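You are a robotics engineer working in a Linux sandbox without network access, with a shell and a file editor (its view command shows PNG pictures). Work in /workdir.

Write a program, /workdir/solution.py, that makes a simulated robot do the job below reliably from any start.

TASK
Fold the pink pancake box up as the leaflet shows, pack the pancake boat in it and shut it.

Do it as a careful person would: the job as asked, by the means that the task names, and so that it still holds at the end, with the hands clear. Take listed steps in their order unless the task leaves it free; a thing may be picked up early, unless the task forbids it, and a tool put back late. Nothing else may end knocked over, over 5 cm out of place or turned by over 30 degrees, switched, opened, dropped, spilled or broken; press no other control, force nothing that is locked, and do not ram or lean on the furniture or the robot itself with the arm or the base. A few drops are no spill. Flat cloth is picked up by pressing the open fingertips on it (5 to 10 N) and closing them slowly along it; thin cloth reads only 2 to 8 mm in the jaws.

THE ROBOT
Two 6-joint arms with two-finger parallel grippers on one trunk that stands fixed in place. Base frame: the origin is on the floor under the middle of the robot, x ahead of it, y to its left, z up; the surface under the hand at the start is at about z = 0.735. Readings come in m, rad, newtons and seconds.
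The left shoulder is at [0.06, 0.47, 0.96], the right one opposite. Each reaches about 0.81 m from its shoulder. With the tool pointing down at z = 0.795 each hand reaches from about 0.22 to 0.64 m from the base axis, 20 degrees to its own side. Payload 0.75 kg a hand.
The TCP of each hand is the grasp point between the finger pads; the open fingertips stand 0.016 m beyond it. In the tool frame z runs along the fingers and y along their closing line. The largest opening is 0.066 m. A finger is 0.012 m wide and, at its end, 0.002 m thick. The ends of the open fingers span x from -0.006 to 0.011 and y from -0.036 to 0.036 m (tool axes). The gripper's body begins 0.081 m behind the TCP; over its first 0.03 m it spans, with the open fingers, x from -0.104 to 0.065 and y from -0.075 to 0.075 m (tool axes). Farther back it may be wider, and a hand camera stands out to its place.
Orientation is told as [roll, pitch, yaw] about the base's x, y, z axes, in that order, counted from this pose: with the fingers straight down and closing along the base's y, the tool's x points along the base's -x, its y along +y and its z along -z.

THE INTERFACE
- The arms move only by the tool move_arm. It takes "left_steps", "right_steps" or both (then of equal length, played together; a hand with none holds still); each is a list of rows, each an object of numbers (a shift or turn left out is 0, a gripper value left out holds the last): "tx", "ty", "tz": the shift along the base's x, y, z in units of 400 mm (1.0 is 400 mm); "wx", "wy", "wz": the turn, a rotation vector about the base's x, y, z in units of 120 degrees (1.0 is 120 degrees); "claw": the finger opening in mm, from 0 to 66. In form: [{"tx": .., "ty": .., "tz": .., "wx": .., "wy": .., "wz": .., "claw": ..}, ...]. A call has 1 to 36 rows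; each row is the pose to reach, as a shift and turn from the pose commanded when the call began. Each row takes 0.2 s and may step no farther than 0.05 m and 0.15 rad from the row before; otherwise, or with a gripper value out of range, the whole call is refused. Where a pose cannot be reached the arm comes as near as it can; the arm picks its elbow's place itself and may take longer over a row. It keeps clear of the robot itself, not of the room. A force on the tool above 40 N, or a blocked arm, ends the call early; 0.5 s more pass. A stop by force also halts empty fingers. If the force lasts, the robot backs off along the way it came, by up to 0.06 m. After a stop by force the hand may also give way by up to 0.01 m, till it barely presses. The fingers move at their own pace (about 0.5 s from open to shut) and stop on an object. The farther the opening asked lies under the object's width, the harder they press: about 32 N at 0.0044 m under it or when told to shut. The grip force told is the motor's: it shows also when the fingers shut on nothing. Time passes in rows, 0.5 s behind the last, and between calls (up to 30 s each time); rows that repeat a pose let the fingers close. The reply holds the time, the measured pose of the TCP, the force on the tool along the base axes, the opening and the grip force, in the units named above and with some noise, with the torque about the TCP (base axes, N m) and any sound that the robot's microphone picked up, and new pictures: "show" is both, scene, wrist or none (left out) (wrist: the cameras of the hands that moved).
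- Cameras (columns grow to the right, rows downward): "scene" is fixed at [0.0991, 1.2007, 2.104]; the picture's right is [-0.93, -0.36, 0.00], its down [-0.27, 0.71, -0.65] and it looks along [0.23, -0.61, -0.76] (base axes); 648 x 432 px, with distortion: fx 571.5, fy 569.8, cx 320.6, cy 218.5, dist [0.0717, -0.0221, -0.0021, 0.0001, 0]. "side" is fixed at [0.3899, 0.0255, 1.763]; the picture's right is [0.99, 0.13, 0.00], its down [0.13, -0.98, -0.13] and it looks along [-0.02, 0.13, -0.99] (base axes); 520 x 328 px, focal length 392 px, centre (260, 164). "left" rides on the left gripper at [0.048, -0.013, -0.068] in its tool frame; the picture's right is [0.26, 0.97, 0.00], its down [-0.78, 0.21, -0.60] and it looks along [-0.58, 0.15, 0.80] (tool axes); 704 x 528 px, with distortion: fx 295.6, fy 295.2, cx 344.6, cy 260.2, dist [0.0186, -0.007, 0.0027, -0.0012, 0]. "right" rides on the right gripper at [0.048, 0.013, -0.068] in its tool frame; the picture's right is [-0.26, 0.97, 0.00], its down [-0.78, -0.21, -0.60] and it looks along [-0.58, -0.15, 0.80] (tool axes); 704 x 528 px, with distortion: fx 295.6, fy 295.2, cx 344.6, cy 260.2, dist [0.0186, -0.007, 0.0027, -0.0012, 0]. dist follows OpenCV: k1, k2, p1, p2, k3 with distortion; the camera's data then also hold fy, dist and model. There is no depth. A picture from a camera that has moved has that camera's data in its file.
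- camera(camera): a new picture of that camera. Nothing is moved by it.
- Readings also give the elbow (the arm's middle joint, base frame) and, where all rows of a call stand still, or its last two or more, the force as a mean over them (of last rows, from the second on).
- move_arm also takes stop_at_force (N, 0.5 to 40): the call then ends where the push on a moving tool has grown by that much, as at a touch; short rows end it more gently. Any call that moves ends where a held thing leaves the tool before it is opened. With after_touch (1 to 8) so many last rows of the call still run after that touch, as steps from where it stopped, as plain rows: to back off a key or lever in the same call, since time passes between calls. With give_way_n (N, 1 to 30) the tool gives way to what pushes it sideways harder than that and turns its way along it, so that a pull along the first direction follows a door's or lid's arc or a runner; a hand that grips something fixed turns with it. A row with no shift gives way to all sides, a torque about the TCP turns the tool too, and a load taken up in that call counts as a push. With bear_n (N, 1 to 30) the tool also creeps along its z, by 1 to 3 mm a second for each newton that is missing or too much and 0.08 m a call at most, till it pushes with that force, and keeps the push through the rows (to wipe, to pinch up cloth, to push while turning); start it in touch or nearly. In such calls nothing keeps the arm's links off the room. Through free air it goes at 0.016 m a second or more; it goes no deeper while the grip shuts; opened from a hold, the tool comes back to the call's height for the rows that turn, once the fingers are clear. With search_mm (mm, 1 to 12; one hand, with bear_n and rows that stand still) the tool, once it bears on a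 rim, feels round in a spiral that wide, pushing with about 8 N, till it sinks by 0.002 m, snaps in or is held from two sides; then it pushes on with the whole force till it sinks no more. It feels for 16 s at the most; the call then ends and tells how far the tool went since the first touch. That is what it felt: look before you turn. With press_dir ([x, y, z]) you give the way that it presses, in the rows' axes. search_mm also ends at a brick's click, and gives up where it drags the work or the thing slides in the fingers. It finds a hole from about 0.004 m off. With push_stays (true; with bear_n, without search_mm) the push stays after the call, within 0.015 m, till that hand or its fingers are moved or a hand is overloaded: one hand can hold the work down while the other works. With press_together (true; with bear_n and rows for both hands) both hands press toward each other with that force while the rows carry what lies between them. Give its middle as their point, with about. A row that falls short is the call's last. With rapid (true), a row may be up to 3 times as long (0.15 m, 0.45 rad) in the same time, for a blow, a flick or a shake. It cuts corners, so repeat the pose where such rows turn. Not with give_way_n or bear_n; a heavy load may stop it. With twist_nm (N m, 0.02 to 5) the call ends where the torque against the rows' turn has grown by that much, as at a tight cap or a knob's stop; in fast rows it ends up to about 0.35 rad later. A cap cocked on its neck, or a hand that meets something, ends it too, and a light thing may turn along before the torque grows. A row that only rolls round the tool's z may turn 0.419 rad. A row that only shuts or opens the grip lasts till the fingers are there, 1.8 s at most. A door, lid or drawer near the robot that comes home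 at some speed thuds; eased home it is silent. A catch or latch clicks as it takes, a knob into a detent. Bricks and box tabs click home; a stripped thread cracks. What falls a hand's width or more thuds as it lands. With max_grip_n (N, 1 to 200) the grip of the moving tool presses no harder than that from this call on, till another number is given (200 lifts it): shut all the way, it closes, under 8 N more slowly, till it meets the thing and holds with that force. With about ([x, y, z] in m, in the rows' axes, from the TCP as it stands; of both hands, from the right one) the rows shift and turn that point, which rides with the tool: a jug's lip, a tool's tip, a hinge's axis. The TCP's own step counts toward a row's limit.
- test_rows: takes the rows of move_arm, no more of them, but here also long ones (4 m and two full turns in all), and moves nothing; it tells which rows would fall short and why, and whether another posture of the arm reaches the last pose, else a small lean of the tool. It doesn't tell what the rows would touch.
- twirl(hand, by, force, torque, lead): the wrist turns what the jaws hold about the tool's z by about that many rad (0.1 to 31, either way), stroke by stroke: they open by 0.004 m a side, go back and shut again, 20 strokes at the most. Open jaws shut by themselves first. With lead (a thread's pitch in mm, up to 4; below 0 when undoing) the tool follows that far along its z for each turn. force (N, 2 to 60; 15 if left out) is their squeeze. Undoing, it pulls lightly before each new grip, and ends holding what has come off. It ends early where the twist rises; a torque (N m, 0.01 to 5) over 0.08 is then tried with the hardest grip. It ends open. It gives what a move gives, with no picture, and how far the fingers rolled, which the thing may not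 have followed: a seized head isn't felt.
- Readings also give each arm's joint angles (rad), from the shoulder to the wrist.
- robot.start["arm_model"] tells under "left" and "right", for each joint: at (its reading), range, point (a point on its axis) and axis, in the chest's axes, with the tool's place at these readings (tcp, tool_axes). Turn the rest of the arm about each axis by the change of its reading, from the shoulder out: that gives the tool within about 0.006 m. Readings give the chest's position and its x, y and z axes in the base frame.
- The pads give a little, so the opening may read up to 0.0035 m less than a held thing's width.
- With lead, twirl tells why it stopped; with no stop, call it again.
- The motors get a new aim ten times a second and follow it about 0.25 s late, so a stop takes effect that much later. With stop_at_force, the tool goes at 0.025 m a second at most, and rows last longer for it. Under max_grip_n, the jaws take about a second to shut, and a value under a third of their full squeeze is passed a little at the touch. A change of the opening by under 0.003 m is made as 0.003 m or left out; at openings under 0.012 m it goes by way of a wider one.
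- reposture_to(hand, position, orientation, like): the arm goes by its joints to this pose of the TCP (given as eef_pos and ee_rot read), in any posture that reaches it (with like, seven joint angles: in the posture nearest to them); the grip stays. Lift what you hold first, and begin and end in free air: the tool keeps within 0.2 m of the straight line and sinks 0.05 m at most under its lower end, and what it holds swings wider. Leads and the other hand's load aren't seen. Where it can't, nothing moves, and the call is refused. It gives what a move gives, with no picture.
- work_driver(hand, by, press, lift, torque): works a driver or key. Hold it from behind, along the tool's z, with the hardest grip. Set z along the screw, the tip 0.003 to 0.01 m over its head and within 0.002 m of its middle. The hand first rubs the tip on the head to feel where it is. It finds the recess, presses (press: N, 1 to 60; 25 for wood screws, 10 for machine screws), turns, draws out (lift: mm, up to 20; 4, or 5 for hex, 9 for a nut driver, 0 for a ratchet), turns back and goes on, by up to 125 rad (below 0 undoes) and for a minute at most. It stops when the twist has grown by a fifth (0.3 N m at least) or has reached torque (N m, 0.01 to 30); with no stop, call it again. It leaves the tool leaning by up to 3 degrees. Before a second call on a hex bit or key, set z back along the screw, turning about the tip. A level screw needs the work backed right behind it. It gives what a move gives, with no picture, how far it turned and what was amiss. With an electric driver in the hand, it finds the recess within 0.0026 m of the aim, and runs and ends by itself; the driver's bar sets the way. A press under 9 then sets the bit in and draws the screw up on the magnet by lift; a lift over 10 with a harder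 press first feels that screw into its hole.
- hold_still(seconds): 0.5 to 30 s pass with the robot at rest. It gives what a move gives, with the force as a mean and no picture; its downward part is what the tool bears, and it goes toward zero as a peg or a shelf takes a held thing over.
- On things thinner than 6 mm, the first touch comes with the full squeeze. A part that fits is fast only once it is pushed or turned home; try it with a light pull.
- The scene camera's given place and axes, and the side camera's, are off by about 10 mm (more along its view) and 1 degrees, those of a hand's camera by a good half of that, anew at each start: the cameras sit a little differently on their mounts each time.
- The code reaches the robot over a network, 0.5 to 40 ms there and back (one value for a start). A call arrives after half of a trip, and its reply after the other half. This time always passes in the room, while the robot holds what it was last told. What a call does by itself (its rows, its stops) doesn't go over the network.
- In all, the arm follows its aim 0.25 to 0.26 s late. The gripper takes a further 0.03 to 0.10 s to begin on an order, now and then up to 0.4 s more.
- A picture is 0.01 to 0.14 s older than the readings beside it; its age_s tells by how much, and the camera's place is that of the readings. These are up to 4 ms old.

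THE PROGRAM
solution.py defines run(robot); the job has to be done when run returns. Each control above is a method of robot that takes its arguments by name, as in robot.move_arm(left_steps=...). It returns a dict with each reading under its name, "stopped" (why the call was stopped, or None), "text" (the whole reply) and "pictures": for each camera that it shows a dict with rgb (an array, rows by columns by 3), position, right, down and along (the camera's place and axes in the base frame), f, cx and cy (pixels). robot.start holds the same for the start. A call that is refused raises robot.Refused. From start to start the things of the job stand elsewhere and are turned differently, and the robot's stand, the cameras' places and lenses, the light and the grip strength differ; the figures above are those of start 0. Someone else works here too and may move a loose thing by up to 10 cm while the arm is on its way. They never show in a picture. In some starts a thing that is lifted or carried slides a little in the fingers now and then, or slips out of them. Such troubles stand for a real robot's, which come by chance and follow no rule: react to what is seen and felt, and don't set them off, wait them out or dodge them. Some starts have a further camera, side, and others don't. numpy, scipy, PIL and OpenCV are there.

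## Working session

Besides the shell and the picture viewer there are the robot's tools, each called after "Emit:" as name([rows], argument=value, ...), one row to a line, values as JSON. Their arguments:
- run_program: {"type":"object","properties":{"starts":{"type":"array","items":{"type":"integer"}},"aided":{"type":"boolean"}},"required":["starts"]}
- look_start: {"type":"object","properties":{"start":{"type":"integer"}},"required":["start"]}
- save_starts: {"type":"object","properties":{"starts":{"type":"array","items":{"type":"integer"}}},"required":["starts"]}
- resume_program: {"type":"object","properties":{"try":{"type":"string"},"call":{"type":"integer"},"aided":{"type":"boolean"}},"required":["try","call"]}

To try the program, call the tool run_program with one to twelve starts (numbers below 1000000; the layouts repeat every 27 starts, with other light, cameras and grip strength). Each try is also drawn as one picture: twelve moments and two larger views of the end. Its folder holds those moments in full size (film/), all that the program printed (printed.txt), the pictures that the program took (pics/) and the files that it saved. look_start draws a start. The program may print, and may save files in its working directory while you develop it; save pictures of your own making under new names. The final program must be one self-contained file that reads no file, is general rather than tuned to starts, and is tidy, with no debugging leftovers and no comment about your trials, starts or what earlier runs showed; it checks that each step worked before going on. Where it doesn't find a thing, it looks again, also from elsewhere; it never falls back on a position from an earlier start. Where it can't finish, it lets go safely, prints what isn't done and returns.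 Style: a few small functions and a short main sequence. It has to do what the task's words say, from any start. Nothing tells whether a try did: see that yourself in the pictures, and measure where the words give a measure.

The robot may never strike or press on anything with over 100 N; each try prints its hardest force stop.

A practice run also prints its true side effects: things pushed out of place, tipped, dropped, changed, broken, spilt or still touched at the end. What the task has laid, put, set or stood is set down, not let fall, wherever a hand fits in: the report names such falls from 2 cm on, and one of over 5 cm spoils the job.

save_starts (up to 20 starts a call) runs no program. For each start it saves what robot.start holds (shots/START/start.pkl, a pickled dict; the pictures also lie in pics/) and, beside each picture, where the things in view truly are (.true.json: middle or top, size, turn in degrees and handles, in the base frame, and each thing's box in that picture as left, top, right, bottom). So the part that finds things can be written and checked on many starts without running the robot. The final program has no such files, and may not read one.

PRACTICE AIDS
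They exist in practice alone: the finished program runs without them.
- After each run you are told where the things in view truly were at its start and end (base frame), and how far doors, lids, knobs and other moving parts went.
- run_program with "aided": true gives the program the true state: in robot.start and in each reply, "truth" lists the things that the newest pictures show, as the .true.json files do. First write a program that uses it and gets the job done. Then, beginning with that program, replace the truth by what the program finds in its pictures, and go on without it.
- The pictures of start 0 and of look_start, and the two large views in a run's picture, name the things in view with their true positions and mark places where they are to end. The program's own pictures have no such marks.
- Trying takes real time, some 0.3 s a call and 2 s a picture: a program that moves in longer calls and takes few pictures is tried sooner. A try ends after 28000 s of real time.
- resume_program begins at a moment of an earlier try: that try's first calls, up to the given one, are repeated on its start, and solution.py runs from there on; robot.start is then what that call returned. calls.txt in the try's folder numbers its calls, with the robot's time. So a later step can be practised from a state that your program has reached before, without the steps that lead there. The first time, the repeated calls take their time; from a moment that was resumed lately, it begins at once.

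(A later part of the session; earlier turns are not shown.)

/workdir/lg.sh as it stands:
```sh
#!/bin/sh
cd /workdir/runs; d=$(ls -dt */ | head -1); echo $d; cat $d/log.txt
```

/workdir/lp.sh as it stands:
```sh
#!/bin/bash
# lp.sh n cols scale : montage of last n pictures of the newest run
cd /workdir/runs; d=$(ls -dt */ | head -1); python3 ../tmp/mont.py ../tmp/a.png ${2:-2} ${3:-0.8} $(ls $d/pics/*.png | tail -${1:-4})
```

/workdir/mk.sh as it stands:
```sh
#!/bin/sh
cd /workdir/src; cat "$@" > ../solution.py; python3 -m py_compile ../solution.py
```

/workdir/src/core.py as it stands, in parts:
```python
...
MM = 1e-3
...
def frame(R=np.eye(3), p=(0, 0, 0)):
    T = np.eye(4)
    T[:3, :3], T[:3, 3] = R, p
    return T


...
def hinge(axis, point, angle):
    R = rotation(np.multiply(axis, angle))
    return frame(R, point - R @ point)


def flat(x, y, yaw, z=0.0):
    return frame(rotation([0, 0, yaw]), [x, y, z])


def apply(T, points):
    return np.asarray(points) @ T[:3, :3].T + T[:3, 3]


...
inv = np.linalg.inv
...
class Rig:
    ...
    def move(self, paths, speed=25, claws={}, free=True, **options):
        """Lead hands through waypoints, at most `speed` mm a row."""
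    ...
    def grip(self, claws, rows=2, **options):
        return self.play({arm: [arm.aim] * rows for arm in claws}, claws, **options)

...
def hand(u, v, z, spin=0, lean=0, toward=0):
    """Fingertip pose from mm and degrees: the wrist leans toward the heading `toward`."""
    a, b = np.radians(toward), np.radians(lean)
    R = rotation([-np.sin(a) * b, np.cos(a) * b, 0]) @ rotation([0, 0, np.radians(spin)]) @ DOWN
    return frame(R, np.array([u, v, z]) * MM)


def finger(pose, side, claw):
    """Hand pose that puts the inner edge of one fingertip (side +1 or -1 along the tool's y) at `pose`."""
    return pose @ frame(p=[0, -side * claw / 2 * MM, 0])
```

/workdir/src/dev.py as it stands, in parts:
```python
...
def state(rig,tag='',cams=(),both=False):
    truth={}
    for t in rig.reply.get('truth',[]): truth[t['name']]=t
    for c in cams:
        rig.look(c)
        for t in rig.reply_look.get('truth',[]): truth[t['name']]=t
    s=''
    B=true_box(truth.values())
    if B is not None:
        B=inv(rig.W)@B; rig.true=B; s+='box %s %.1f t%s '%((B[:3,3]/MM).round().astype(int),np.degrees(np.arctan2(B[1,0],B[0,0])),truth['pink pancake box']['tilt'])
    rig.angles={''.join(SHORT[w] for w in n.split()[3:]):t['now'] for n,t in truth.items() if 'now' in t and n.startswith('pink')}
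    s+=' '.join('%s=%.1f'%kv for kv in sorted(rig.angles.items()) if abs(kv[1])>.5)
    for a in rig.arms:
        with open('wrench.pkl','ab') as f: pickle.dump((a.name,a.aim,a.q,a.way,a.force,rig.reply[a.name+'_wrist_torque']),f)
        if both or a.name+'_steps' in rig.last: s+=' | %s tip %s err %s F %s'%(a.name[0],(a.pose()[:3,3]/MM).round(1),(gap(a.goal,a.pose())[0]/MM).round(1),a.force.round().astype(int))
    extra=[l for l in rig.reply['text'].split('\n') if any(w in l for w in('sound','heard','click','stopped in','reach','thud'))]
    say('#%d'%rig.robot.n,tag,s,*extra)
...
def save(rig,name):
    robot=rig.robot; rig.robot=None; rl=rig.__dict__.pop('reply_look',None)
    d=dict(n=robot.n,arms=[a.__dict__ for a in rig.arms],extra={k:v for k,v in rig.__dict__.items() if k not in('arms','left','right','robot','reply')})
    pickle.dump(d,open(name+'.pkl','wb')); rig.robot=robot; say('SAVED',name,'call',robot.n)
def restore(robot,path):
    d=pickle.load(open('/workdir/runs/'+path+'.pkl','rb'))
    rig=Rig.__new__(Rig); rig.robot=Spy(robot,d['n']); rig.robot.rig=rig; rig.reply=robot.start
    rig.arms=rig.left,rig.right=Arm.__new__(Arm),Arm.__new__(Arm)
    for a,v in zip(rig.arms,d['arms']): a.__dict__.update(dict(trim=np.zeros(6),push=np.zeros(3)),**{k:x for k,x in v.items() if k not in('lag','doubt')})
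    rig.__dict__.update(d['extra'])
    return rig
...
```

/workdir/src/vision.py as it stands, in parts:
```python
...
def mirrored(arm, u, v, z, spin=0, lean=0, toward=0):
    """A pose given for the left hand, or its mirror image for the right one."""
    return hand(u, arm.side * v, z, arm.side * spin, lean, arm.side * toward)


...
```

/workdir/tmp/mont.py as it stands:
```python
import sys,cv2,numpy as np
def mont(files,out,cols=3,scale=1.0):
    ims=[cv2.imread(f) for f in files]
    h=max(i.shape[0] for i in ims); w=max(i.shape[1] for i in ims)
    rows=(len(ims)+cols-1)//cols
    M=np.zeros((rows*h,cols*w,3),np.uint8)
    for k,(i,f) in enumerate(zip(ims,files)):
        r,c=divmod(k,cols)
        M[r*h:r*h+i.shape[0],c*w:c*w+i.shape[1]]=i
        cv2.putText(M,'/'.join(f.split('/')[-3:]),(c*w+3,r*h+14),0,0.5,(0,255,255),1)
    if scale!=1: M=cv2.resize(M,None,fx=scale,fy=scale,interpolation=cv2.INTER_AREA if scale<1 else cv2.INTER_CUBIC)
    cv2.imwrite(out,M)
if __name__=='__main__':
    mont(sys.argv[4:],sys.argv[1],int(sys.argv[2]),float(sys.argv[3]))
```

```bash
cd /workdir
cat > src/fold.py <<'EOF'
# ---------------------------------------------------------------- folding

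UP = np.array([0.0, 0.0, 1.0])


class Crease:
    """A level crease through (u, v); its flap reaches `length` mm toward the heading `out`."""

    def __init__(self, u, v, out, length, spin=0):
        self.point, self.out, self.length, self.spin = np.array([u, v, 1.0]), out, length, spin
        self.way = np.array([np.cos(np.radians(out)), np.sin(np.radians(out)), 0])

    def along(self, angle):
        return self.way * np.cos(np.radians(angle)) + UP * np.sin(np.radians(angle))

    def pad(self, radius, angle, lean, claw):
        """Pose with the tip of the outer finger on the flap."""
        pose = hand(*(self.point + radius * self.along(angle)), self.spin, lean, self.out)
        return finger(pose, np.sign(pose[:3, 1] @ self.way), claw)


def raised(pose, height):
    return frame(p=[0, 0, height * MM]) @ pose


def hold(rig, arm, pose, force=16, claw=0):
    """Pin the card to the table."""
    pose = rig.box @ pose
    rig.move({arm: [raised(arm.goal, max(0, 75 - arm.goal[2, 3] / MM)), raised(pose, 72), raised(pose, 8)]}, claws={arm: claw})
    rig.move({arm: [pose, (pose, -force * UP)]}, speed=4)


def leave(rig, arm, height=75):
    rig.move({arm: [arm.goal, raised(arm.goal, max(0, height - arm.goal[2, 3] / MM))]}, free=False)


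def prise(rig, arm, crease, top=42, force=8, claw=50):
    """Bear on a flap's cut edge with one fingertip and lift it until the crease takes a set."""
    box, reach = rig.box, crease.length

    def bear(angle):
        push = -force * crease.along(angle) + min(1.5, angle / 12) * crease.along(angle + 90)
        return box @ crease.pad(reach - 1, angle, 5, claw), box[:3, :3] @ push
    outside = box @ crease.pad(reach + 3, 0, 5, claw)
    rig.move({arm: [raised(outside, 72), raised(outside, 6)]}, claws={arm: claw})
    rig.move({arm: [(raised(outside, -0.7), -UP)] + [bear(a) for a in np.arange(0, top + 1, 3)]}, speed=2)
    state(rig,'  prised',['side'])
    rig.move({arm: [box @ crease.pad(reach + 1, top, 5, claw), box @ crease.pad(reach + 9, top - 5, 10, claw)]}, speed=4, free=False)


def overfold(rig, arm, crease, top, seconds, claw=50, lean=25):
    """Reach under a raised flap and lay it over."""
    box, reach = rig.box, crease.length
    path = [crease.pad(reach + 9, 20, lean, claw), crease.pad(reach + 6, 5, lean, claw), crease.pad(reach - 5, 6, lean, claw)]
    arc = [crease.pad(reach - 11, angle, lean, claw) for angle in np.r_[np.arange(20, top, 12), top]]
    rig.move({arm: [box @ pose for pose in path + arc]}, speed=6, claws={arm: claw}, free=False)
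    state(rig,'  over',['side'])
    rig.robot.hold_still(seconds=seconds)
    back = [crease.pad(reach - 11, angle, lean, claw) for angle in np.arange(top - 15, 60, -15)] + [crease.pad(reach + 25, 65, lean, claw)]
    rig.move({arm: [box @ pose for pose in back]}, speed=10, free=False)


EOF
cat >> src/dev.py <<'EOF'
def locate(rig,tag=''):
    state(rig,tag,['side']); rig.box=rig.true.copy(); rig.box[2,3]=0
def clearance(A,B):
    g=np.stack(np.meshgrid(np.linspace(-107,62,9),np.linspace(-75,75,9),[-97,-127,-160]),-1).reshape(-1,3)*MM
    lo,hi=np.array([-107,-75,-160])*MM,np.array([62,75,-97])*MM
    d=[]
    for P,Q in((A,B),(B,A)):
        p=apply(inv(Q)@P,g); o=np.maximum(lo-p,p-hi); d.append(np.where(o.max(1)>0,np.linalg.norm(np.maximum(o,0),axis=1),o.max(1)).min())
    return min(d)/MM
EOF
sed -i "s/^    extra=\[l for/    c=clearance(rig.left.pose(),rig.right.pose()); s+=' CLEAR %d'%c if c<15 else ''\n    extra=[l for/" src/dev.py
cat > src/exp.py <<'EOF'
def run(robot):
    rig=restore(robot,'011_start10/cal'); L,R=rig.arms
    locate(rig)
    for arm,other in((R,L),(L,R)):
        s=arm.side
        rig.move({arm:[mirrored(arm,60,170,85)]})
        hold(rig,other,finger(hand(82,-s*68,3.3),s,56),claw=56); locate(rig,'held')
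        ear=Crease(82,s*95,s*90,54.5)
        prise(rig,arm,ear); state(rig,'free',['side'])
        overfold(rig,arm,ear,166,3); state(rig,'free',['side'])
        leave(rig,other)
    save(rig,'ears')
    hold(rig,R,hand(-20,-60,3.8,0,20,-90)); locate(rig,'held')
    def earpose(a,lean):
        p=apply(hinge([0,-1,0],np.array([59,0,1.5]),np.radians(a)),[59+32,95,1.5+30])
        return rig.box@hand(*p,0,lean,0)
    rig.move({L:[raised(earpose(0,15),50),earpose(0,15)]},claws={L:30})
    rig.grip({L:0},4); state(rig,'gripped w=%.1f'%(L.width/MM),['side'])
    for a in (15,30,50,70,88):
        rig.move({L:[earpose(b,15-b*0.5) for b in np.linspace(a-15,a,4)[1:]]},speed=4,free=False); state(rig,'wall %d'%a,['side'])
    state(rig,'up',['scene','left','right'],both=True)
    save(rig,'up')
EOF
./mk.sh core.py vision.py fold.py dev.py exp.py
```

```text
(no output)
```

Emit:
resume_program(try="011_start10", call=28, aided=true)

```text
start 10: the program ran to its end; ended at 130 s after 52 calls; force stops 0; side effects: pancake box is still touched; pancake box left back ear is still touched; picture: runs/021_start10/film.png
truly, at the start (base frame, m): pink pancake box middle [0.305, 0.002, 0.736], turned -92.0 degrees; pancake boat middle [0.484, -0.24, 0.753], turned 55.0 degrees; pink pancake box inside top [0.309, 0.001, 0.738], turned -92.0 degrees; pink pancake box left outer wall middle [0.309, 0.129, 0.736], turned to -0.0 degrees (shut 90.0, open 0.0); pink pancake box left back ear middle [0.395, 0.12, 0.736], turned to 0.0 degrees (shut 90.0, open 0.0); pink pancake box left wall top middle [0.31, 0.161, 0.736], turned to 0.0 degrees (shut 90.0, open 0.0); pink pancake box left inner wall middle [0.311, 0.193, 0.736], turned to 0.0 degrees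 (shut 90.0, open 0.0); pink pancake box right inner wall middle [0.3, -0.19, 0.736], turned to 0.0 degrees (shut 90.0, open 0.0); pink pancake box back wall middle [0.393, -0.001, 0.736], turned to -0.0 degrees (shut 90.0, open 0.0); pink pancake box left front ear middle [0.222, 0.125, 0.736], turned to -0.0 degrees (shut 90.0, open 0.0); pink pancake box right wall top middle [0.301, -0.158, 0.736], turned to 0.0 degrees (shut 90.0, open 0.0); pink pancake box left lid wing middle [0.484, 0.105, 0.736], turned to 0.0 degrees (shut 90.0, open 0.0); pink pancake box right outer wall middle [0.302, -0.126, 0.736], turned to -0.0 degrees (shut 90.0, open 0.0); pink pancake box front wall middle [0.218, 0.004, 0.736], turned to 0.0 degrees (shut 90.0, open 0.0); pink pancake box right back ear middle [0.389, -0.122, 0.736], turned to 0.0 degrees (shut 90.0, open 0.0); pink pancake box lid middle [0.48, -0.003, 0.736], turned to -0.0 degrees (shut 90.0, open 0.0)
truly, at the end (base frame, m): pink pancake box middle [0.298, 0.005, 0.736], turned -87.0 degrees; pancake boat middle [0.484, -0.24, 0.753], turned 55.0 degrees; pink pancake box inside top [0.302, 0.005, 0.738], turned -87.0 degrees; pink pancake box left back ear middle [0.354, 0.103, 0.775], turned to 89.6 degrees (shut 90.0, open 0.0); pink pancake box right outer wall middle [0.304, -0.122, 0.737], turned to 0.2 degrees (shut 90.0, open 0.0); pink pancake box right back ear middle [0.363, -0.083, 0.774], turned to 98.3 degrees (shut 90.0, open 0.0); pink pancake box left outer wall middle [0.292, 0.132, 0.737], turned to 0.3 degrees (shut 90.0, open 0.0); pink pancake box left lid wing middle [0.435, 0.12, 0.819], turned to 0.2 degrees (shut 90.0, open 0.0); pink pancake box right front ear middle [0.217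, -0.12, 0.737], turned to 0.2 degrees (shut 90.0, open 0.0); pink pancake box right wall top middle [0.305, -0.155, 0.737], turned to -0.0 degrees (shut 90.0, open 0.0); pink pancake box front wall middle [0.21, 0.001, 0.737], turned to 0.0 degrees (shut 90.0, open 0.0); pink pancake box left wall top middle [0.291, 0.165, 0.737], turned to -0.0 degrees (shut 90.0, open 0.0); pink pancake box back wall middle [0.378, 0.009, 0.757], turned to 44.6 degrees (shut 90.0, open 0.0); pink pancake box right inner wall middle [0.307, -0.186, 0.737], turned to -0.0 degrees (shut 90.0, open 0.0); pink pancake box left inner wall middle [0.289, 0.197, 0.737], turned to -0.0 degrees (shut 90.0, open 0.0); pink pancake box lid middle [0.439, 0.011, 0.818], turned to 0.0 degrees (shut 90.0, open 0.0)
truly, parts that move: pink pancake box left outer wall turns from 90 (shut) to 0 (open) degrees: -0 at the start, -0 to 0.3 on the way, 0.3 at the end; pink pancake box left back ear turns from 90 (shut) to 0 (open) degrees: 0 at the start, 0 to 169.9 on the way, 89.6 at the end; pink pancake box left wall top turns from 90 (shut) to 0 (open) degrees: 0 at the start, 0 to 0 on the way, -0 at the end; pink pancake box left inner wall turns from 90 (shut) to 0 (open) degrees: 0 at the start, 0 to 0 on the way, -0 at the end; pink pancake box right inner wall turns from 90 (shut) to 0 (open) degrees: 0 at the start, 0 to 0 on the way, -0 at the end; pink pancake box back wall turns from 90 (shut) to 0 (open) degrees: -0 at the start, -0 to 44.6 on the way, 44.6 at the end; pink pancake box left front ear turns from 90 (shut) to 0 (open) degrees: -0 at the start, -0 to 0.2 on the way, 0.2 at the end; pink pancake box right wall top turns from 90 (shut) to 0 (open) degrees: 0 at the start, 0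 to 0 on the way, -0 at the end
```

```bash
cd /workdir; ./lg.sh | cut -c1-400 | head -70; ./lp.sh 4 2 0.8
```

```text
021_start10/
#29  box [0 0 0] -0.0 t0  | l tip [ -1.8 157.   79.5] err [-1.8 -3.  -0.5] F [ 5 -6 -3] | r tip [  -1.5 -158.1   80.5] err [-1.5  1.9  0.5] F [ 5  6 -2]
#33 held box [ 0 -1  1] -0.0 t0  | l tip [82.  93.8  3.4] err [ 0.  -2.2  0.1] F [-3  4 24]
#36   prised box [ 0 -1  1] -0.0 t0 RbE=40.7 | r tip [  79.4 -110.3   39.1] err [-2.6  0.6  0.1] F [-1 -9  2]
#38 free box [ 0 -1  1] -0.0 t0 RbE=15.5 | r tip [  82.1 -122.9   41.7] err [ 0.  -0.8 -1.8] F [ 7  6 -3]
#41   over box [ 0 -1  1] -0.0 t0 RbE=170.0 | r tip [ 82.9 -32.   20.9] err [ 0.9 -0.9 -1.1] F [-5 -5  4]
#44 free box [ 0 -1  1] -0.0 t0 RbE=98.4 | r tip [  81.2 -107.1   81.2] err [-0.8 -0.2 -2.4] F [ 6  5 -3]
#49 held box [ 0 -1  1] -0.0 t0 RbE=98.4 | r tip [ 84.5 -96.8   2.7] err [ 2.5  0.2 -0.6] F [-5 -5 22]
#52   prised box [ 0 -1  1] -0.0 t0 LbE=46.1 RbE=98.4 | l tip [ 82.1 107.2  42.8] err [ 0.  -1.7  3.8] F [-4 10  6]
#54 free box [ 0 -1  1] -0.0 t0 LbE=19.3 RbE=98.4 | l tip [ 82.2 120.   42.3] err [ 0.2 -0.1 -1.3] F [ 6 -6 -3]
#57   over box [ 1 -1  1] -0.0 t0 LbE=169.8 RbE=98.4 | l tip [84.  29.8 21.7] err [ 1.9  0.7 -0.4] F [-4  6  3]
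#60 free box [ 1 -1  1] -0.0 t0 LbE=98.4 RbE=98.4 | l tip [ 82.1 105.2  82.2] err [ 0.   0.3 -1.4] F [ 5 -5 -4]
SAVED ears call 61
#64 held box [ 1 -1  0] -0.0 t0 LbE=98.4 RbE=98.4 | r tip [-19.7 -61.7   3. ] err [ 0.2 -0.7 -0.8] F [ 0  1 24]
#67 gripped w=1.8 box [ 1 -1  0] -0.0 t0 LbE=89.4 RbE=98.4 | l tip [91.9 94.4 29. ] err [-0.1  0.4 -2.5] F [1 1 5]
#69 wall 15 box [-2  1  1] 1.1 t0 LbE=90.0 RbE=98.4 bW=7.1 | l tip [83.9 97.3 32.8] err [ 0.7  3.3 -5.9] F [ 10 -10  -7]
#71 wall 30 box [-4  2  1] 2.3 t0 LbE=89.7 RbE=98.4 bW=14.4 | l tip [75.4 99.9 36.5] err [ 2.7  5.9 -6.9] F [10 -9 -8]
#73 wall 50 box [-6  3  1] 4.0 t0 LbE=89.6 RbE=98.4 bW=24.3 | l tip [ 63.9 102.4  40.1] err [ 6.3  8.4 -5.2] F [ 8 -7 -8]
#75 wall 70 box [-7  3  0] 4.6 t0 LbE=89.1 RbE=98.4 bW=35.0 | l tip [ 55.4 103.   42.7] err [12.6  8.9  0.9] F [ 8 -5 -2]
#77 wall 88 box [-7  3  0] 4.6 t0 LbE=89.5 RbE=98.3 bW=44.6 | l tip [ 48.4 102.   43.7] err [17.2  7.9  9.1] F [ 3  4 16]
#80 up box [-7  3  0] 4.6 t0 LbE=89.6 RbE=98.3 bW=44.6 | l tip [ 48.4 102.   43.7] err [17.2  7.9  9.1] F [ 3  4 16] | r tip [-22.4 -60.1   3.1] err [-2.4  0.9 -0.7] F [ 0  4 22]
SAVED up call 80
```

```bash
cd /workdir && ls && wc -l src/*.py && cat src/core.py
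```

```text
__pycache__
lg.sh
lp.sh
mk.sh
pics
runs
shots
solution.py
src
start0
tmp
  251 src/core.py
   70 src/dev.py
   22 src/exp.py
   62 src/fold.py
  152 src/vision.py
  557 total
import cv2
import numpy as np
from scipy.ndimage import map_coordinates
from scipy.optimize import least_squares
from scipy.spatial.transform import Rotation

MM = 1e-3
DOWN = np.diag([-1.0, 1.0, -1.0])
TIP = np.array([3.4, 0.0, 16.0]) * MM
JOINTS = [0, 1, 3, 4, 5, 6]
SLACK = np.array([1, 1.2, 1.5, 4, 3, 6]) * MM
DROOP = np.array([0, -14.7, -8.7, 0, 0, 0]) * MM
DEAD_BAND = np.array([3.1, 11.8, 8.2, 2.2, 3, 2.8]) * MM
STIFFNESS = np.array([70, 240, 230, 30, 100, 10])


class Unfinished(Exception):
    """A step cannot be done."""


# ---------------------------------------------------------------- geometry

def rotation(vec):
    return cv2.Rodrigues(np.asarray(vec, float))[0]


def rotvec(R):
    return Rotation.from_matrix(R).as_rotvec()


def frame(R=np.eye(3), p=(0, 0, 0)):
    T = np.eye(4)
    T[:3, :3], T[:3, 3] = R, p
    return T


def twist(x):
    return frame(rotation(x[:3]), x[3:6])


def hinge(axis, point, angle):
    R = rotation(np.multiply(axis, angle))
    return frame(R, point - R @ point)


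def flat(x, y, yaw, z=0.0):
    return frame(rotation([0, 0, yaw]), [x, y, z])


def apply(T, points):
    return np.asarray(points) @ T[:3, :3].T + T[:3, 3]


def unit(v):
    return v / np.linalg.norm(v, axis=-1, keepdims=True)


def gap(A, B):
    """Shift and turn that lead from pose A to pose B."""
    return B[:3, 3] - A[:3, 3], rotvec(B[:3, :3] @ A[:3, :3].T)


inv = np.linalg.inv


# ---------------------------------------------------------------- arms

class Arm:
    """One arm. Poses are those of the point between the fingertips."""

    def __init__(self, name, start):
        model = start["arm_model"][name]
        chest = np.array(start["chest position"])
        self.name, self.side = name, 1 if name == "left" else -1
        self.axes = unit(np.array(model["axis"])[JOINTS])
        self.points = np.array(model["point"])[JOINTS] + chest
        self.limits = np.array(model["range"])[JOINTS]
        self.q0 = np.array(model["at"])[JOINTS]
        R = Rotation.from_matrix(np.transpose(model["tool_axes"])).as_matrix()
        self.tip0 = frame(R, model["tcp"] + chest + R @ TIP)
        self.base, self.zero = np.eye(4), np.zeros(6)
        self.read(start)
        self.mount = inv(self.chain(self.q)[0]) @ camera_pose(start["pictures"][name])
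        self.aim = self.q.copy()
        self.way, self.trim, self.push = np.zeros(6), np.zeros(6), np.zeros(3)
        self.goal = self.pose()

    def chain(self, q):
        T, axes, points = np.eye(4), [], []
        for axis, point, angle in zip(self.axes, self.points, q - self.q0):
            axes.append(T[:3, :3] @ axis)
            points.append(apply(T, point))
            T = T @ hinge(axis, point, angle)
        T = T @ self.tip0
        return T, np.hstack([np.cross(axes, T[:3, 3] - points), axes]).T

    def solve(self, goal, q):
        for _ in range(40):
            T, J = self.chain(q)
            miss = np.concatenate(gap(T, goal))
            if np.abs(miss).max() < 1e-5:
                return q
            step = np.linalg.solve(J.T @ J + 1e-6 * np.eye(6), J.T @ miss)
            q = q + step / max(1, np.abs(step).max() / 0.3)
        return None

    def read(self, reply):
        R = Rotation.from_euler("xyz", reply[self.name + "_ee_rot"]).as_matrix() @ DOWN
        q = np.array(reply[self.name + "_joint angles"])[JOINTS]
        exact = self.solve(frame(R, reply[self.name + "_eef_pos"] + R @ TIP), q)
        self.q = q if exact is None else exact
        self.width = reply[self.name + "_width"]
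        self.force = np.array(reply[self.name + "_wrist_force"])

    def pose(self, q=None):
        return self.base @ self.chain((self.q if q is None else q) + self.zero)[0]

    def joints(self, goal, near):
        q = self.solve(inv(self.base) @ goal, near + self.zero)
        if q is None or np.any(q - self.zero < self.limits[:, 0] + 0.03) or np.any(q - self.zero > self.limits[:, 1] - 0.03):
            raise Unfinished(f"the {self.name} hand cannot reach {goal[:3, 3].round(3)}")
        return q - self.zero

    def lag(self, q):
        """How far the aim must lead the sticky, soft joints to hold them at q with the wanted push."""
        T, J = self.chain(q)
        lever = J[2] + np.cross(J[3:].T, -0.16 * T[:3, 2])[:, 2]
        load = np.array([1, lever[1] / -0.4, lever[2] / -0.265, 1, 1, 1])
        return load * (DROOP + DEAD_BAND * self.way) + J[:3].T @ self.push / STIFFNESS

    def lead(self, path):
        """Joint aims that follow a path of (pose, push)."""
        last = q = self.joints(self.goal, self.q) if self.push.any() else self.q
        aims = []
        for self.goal, self.push in path:
            wanted = self.joints(self.goal, last)
            moving = np.abs(wanted - q) > SLACK
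            self.way = np.where(moving, np.sign(wanted - q), self.way)
            self.trim = self.trim * np.exp(-np.abs(wanted - last) / 0.1)
            q, last = np.where(moving, wanted, q), wanted
            aims.append(wanted + self.lag(wanted) + self.trim)
        return aims

    def learn(self, before):
        """Trim the aims by how far the joints really trail them."""
        surprise = self.aim - self.q - self.lag(self.q) - self.trim
        telling = ((self.q - before) * self.way > MM) | (surprise * self.way > 0)
        self.trim = np.clip(self.trim + 0.8 * surprise * telling, -0.015, 0.015)

    def rows(self, aims, claws):
        tcp = frame(p=-TIP)
        first, rows = self.chain(self.aim)[0] @ tcp, []
        for aim, claw in zip(aims, claws):
            shift, turn = gap(first, self.chain(aim)[0] @ tcp)
            rows.append(dict(zip(("tx", "ty", "tz", "wx", "wy", "wz"), np.r_[shift / 0.4, turn / np.radians(120)].tolist())))
            if claw is not None:
                rows[-1]["claw"] = float(claw)
        return rows


def blend(A, B, k):
    shift, turn = gap(A, B)
    return frame(rotation(turn * k) @ A[:3, :3], A[:3, 3] + shift * k)


def trace(first, waypoints, speed):
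    """Rows of (pose, push) through waypoints, at most `speed` mm apart and easing into the last."""
    path = [first]
    for n, point in enumerate(waypoints, 1 - len(waypoints)):
        (A, a), (B, b) = path[-1], point if isinstance(point, tuple) else (point, np.zeros(3))
        shift, turn = map(np.linalg.norm, gap(A, B))
        count = int(np.ceil(max(shift / MM / speed, turn / min(0.1, 0.012 * speed), np.linalg.norm(b - a) / 4, 1e-6)))
        steps = np.arange(1.0, count + 1)
        if n == 0 and shift / count > 6 * MM:
            steps = np.r_[steps[:-1], count - 0.4, count - 0.12, count]
        path += [(blend(A, B, k), a + (b - a) * k) for k in steps / count]
    return path[1:]


class Rig:
    """Both arms and their cameras."""

    def __init__(self, robot):
        self.robot, self.reply = robot, robot.start
        self.arms = self.left, self.right = Arm("left", robot.start), Arm("right", robot.start)

    def sync(self, arm, q):
        """Go to joint angles by an absolute order, from which later shifts are counted."""
        tcp = arm.chain(q)[0] @ frame(p=-TIP)
        self.reply = self.robot.reposture_to(hand=arm.name, position=tcp[:3, 3].tolist(), like=np.insert(q, 2, 0).tolist(),
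                                             orientation=Rotation.from_matrix(tcp[:3, :3] @ DOWN).as_euler("xyz").tolist())
        arm.read(self.reply)
        arm.aim, arm.goal, arm.way, arm.push = q.copy(), arm.pose(), np.zeros(6), np.zeros(3)

    def play(self, aims, claws={}, **options):
        """Send joint aims, 36 rows a call."""
        count = max(len(a) for a in aims.values())
        for k in range(0, count, 36):
            rows = range(k, min(k + 36, count))
            part = {arm: [a[min(i, len(a) - 1)] for i in rows] for arm, a in aims.items()}
            steps = {arm.name + "_steps": arm.rows(a, [claws.get(arm)] * len(a)) for arm, a in part.items()}
            self.reply = self.robot.move_arm(**steps, **options)
            for arm in self.arms:
                arm.read(self.reply)
            for arm, a in part.items():
                arm.aim = a[-1]
            if self.reply["stopped"] or any("out of reach" in key for key in self.reply):
                say('STOPPED',self.reply["stopped"],[v for k,v in self.reply.items() if "out of reach" in k])
                for arm in part:
                    self.sync(arm, arm.q + DROOP)
                return False
        return True

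    def move(self, paths, speed=25, claws={}, free=True, **options):
        """Lead hands through waypoints, at most `speed` mm a row."""
        aims = {arm: arm.lead(trace((arm.goal, arm.push), waypoints, speed)) for arm, waypoints in paths.items()}
        before = {arm: arm.q for arm in paths}
        done = self.play(aims, claws, **options)
        for arm in paths:
            if done and free and not arm.push.any():
                arm.learn(before[arm])
        return done

    def settle(self, arms, tolerance=1.2, tries=3):
        """Creep until the fingertips are where they should be."""
        for _ in range(tries):
            off = [arm for arm in arms if np.linalg.norm(gap(arm.pose(), arm.goal)[0]) > tolerance * MM]
            if not off:
                return
            self.move({arm: [arm.goal] for arm in off})

    def grip(self, claws, rows=2, **options):
        return self.play({arm: [arm.aim] * rows for arm in claws}, claws, **options)

    def look(self, camera):
        self.reply_look = self.robot.camera(camera=camera)
        return self.reply_look["pictures"][camera]


def hand(u, v, z, spin=0, lean=0, toward=0):
    """Fingertip pose from mm and degrees: the wrist leans toward the heading `toward`."""
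    a, b = np.radians(toward), np.radians(lean)
    R = rotation([-np.sin(a) * b, np.cos(a) * b, 0]) @ rotation([0, 0, np.radians(spin)]) @ DOWN
    return frame(R, np.array([u, v, z]) * MM)


def finger(pose, side, claw):
    """Hand pose that puts the inner edge of one fingertip (side +1 or -1 along the tool's y) at `pose`."""
    return pose @ frame(p=[0, -side * claw / 2 * MM, 0])
```

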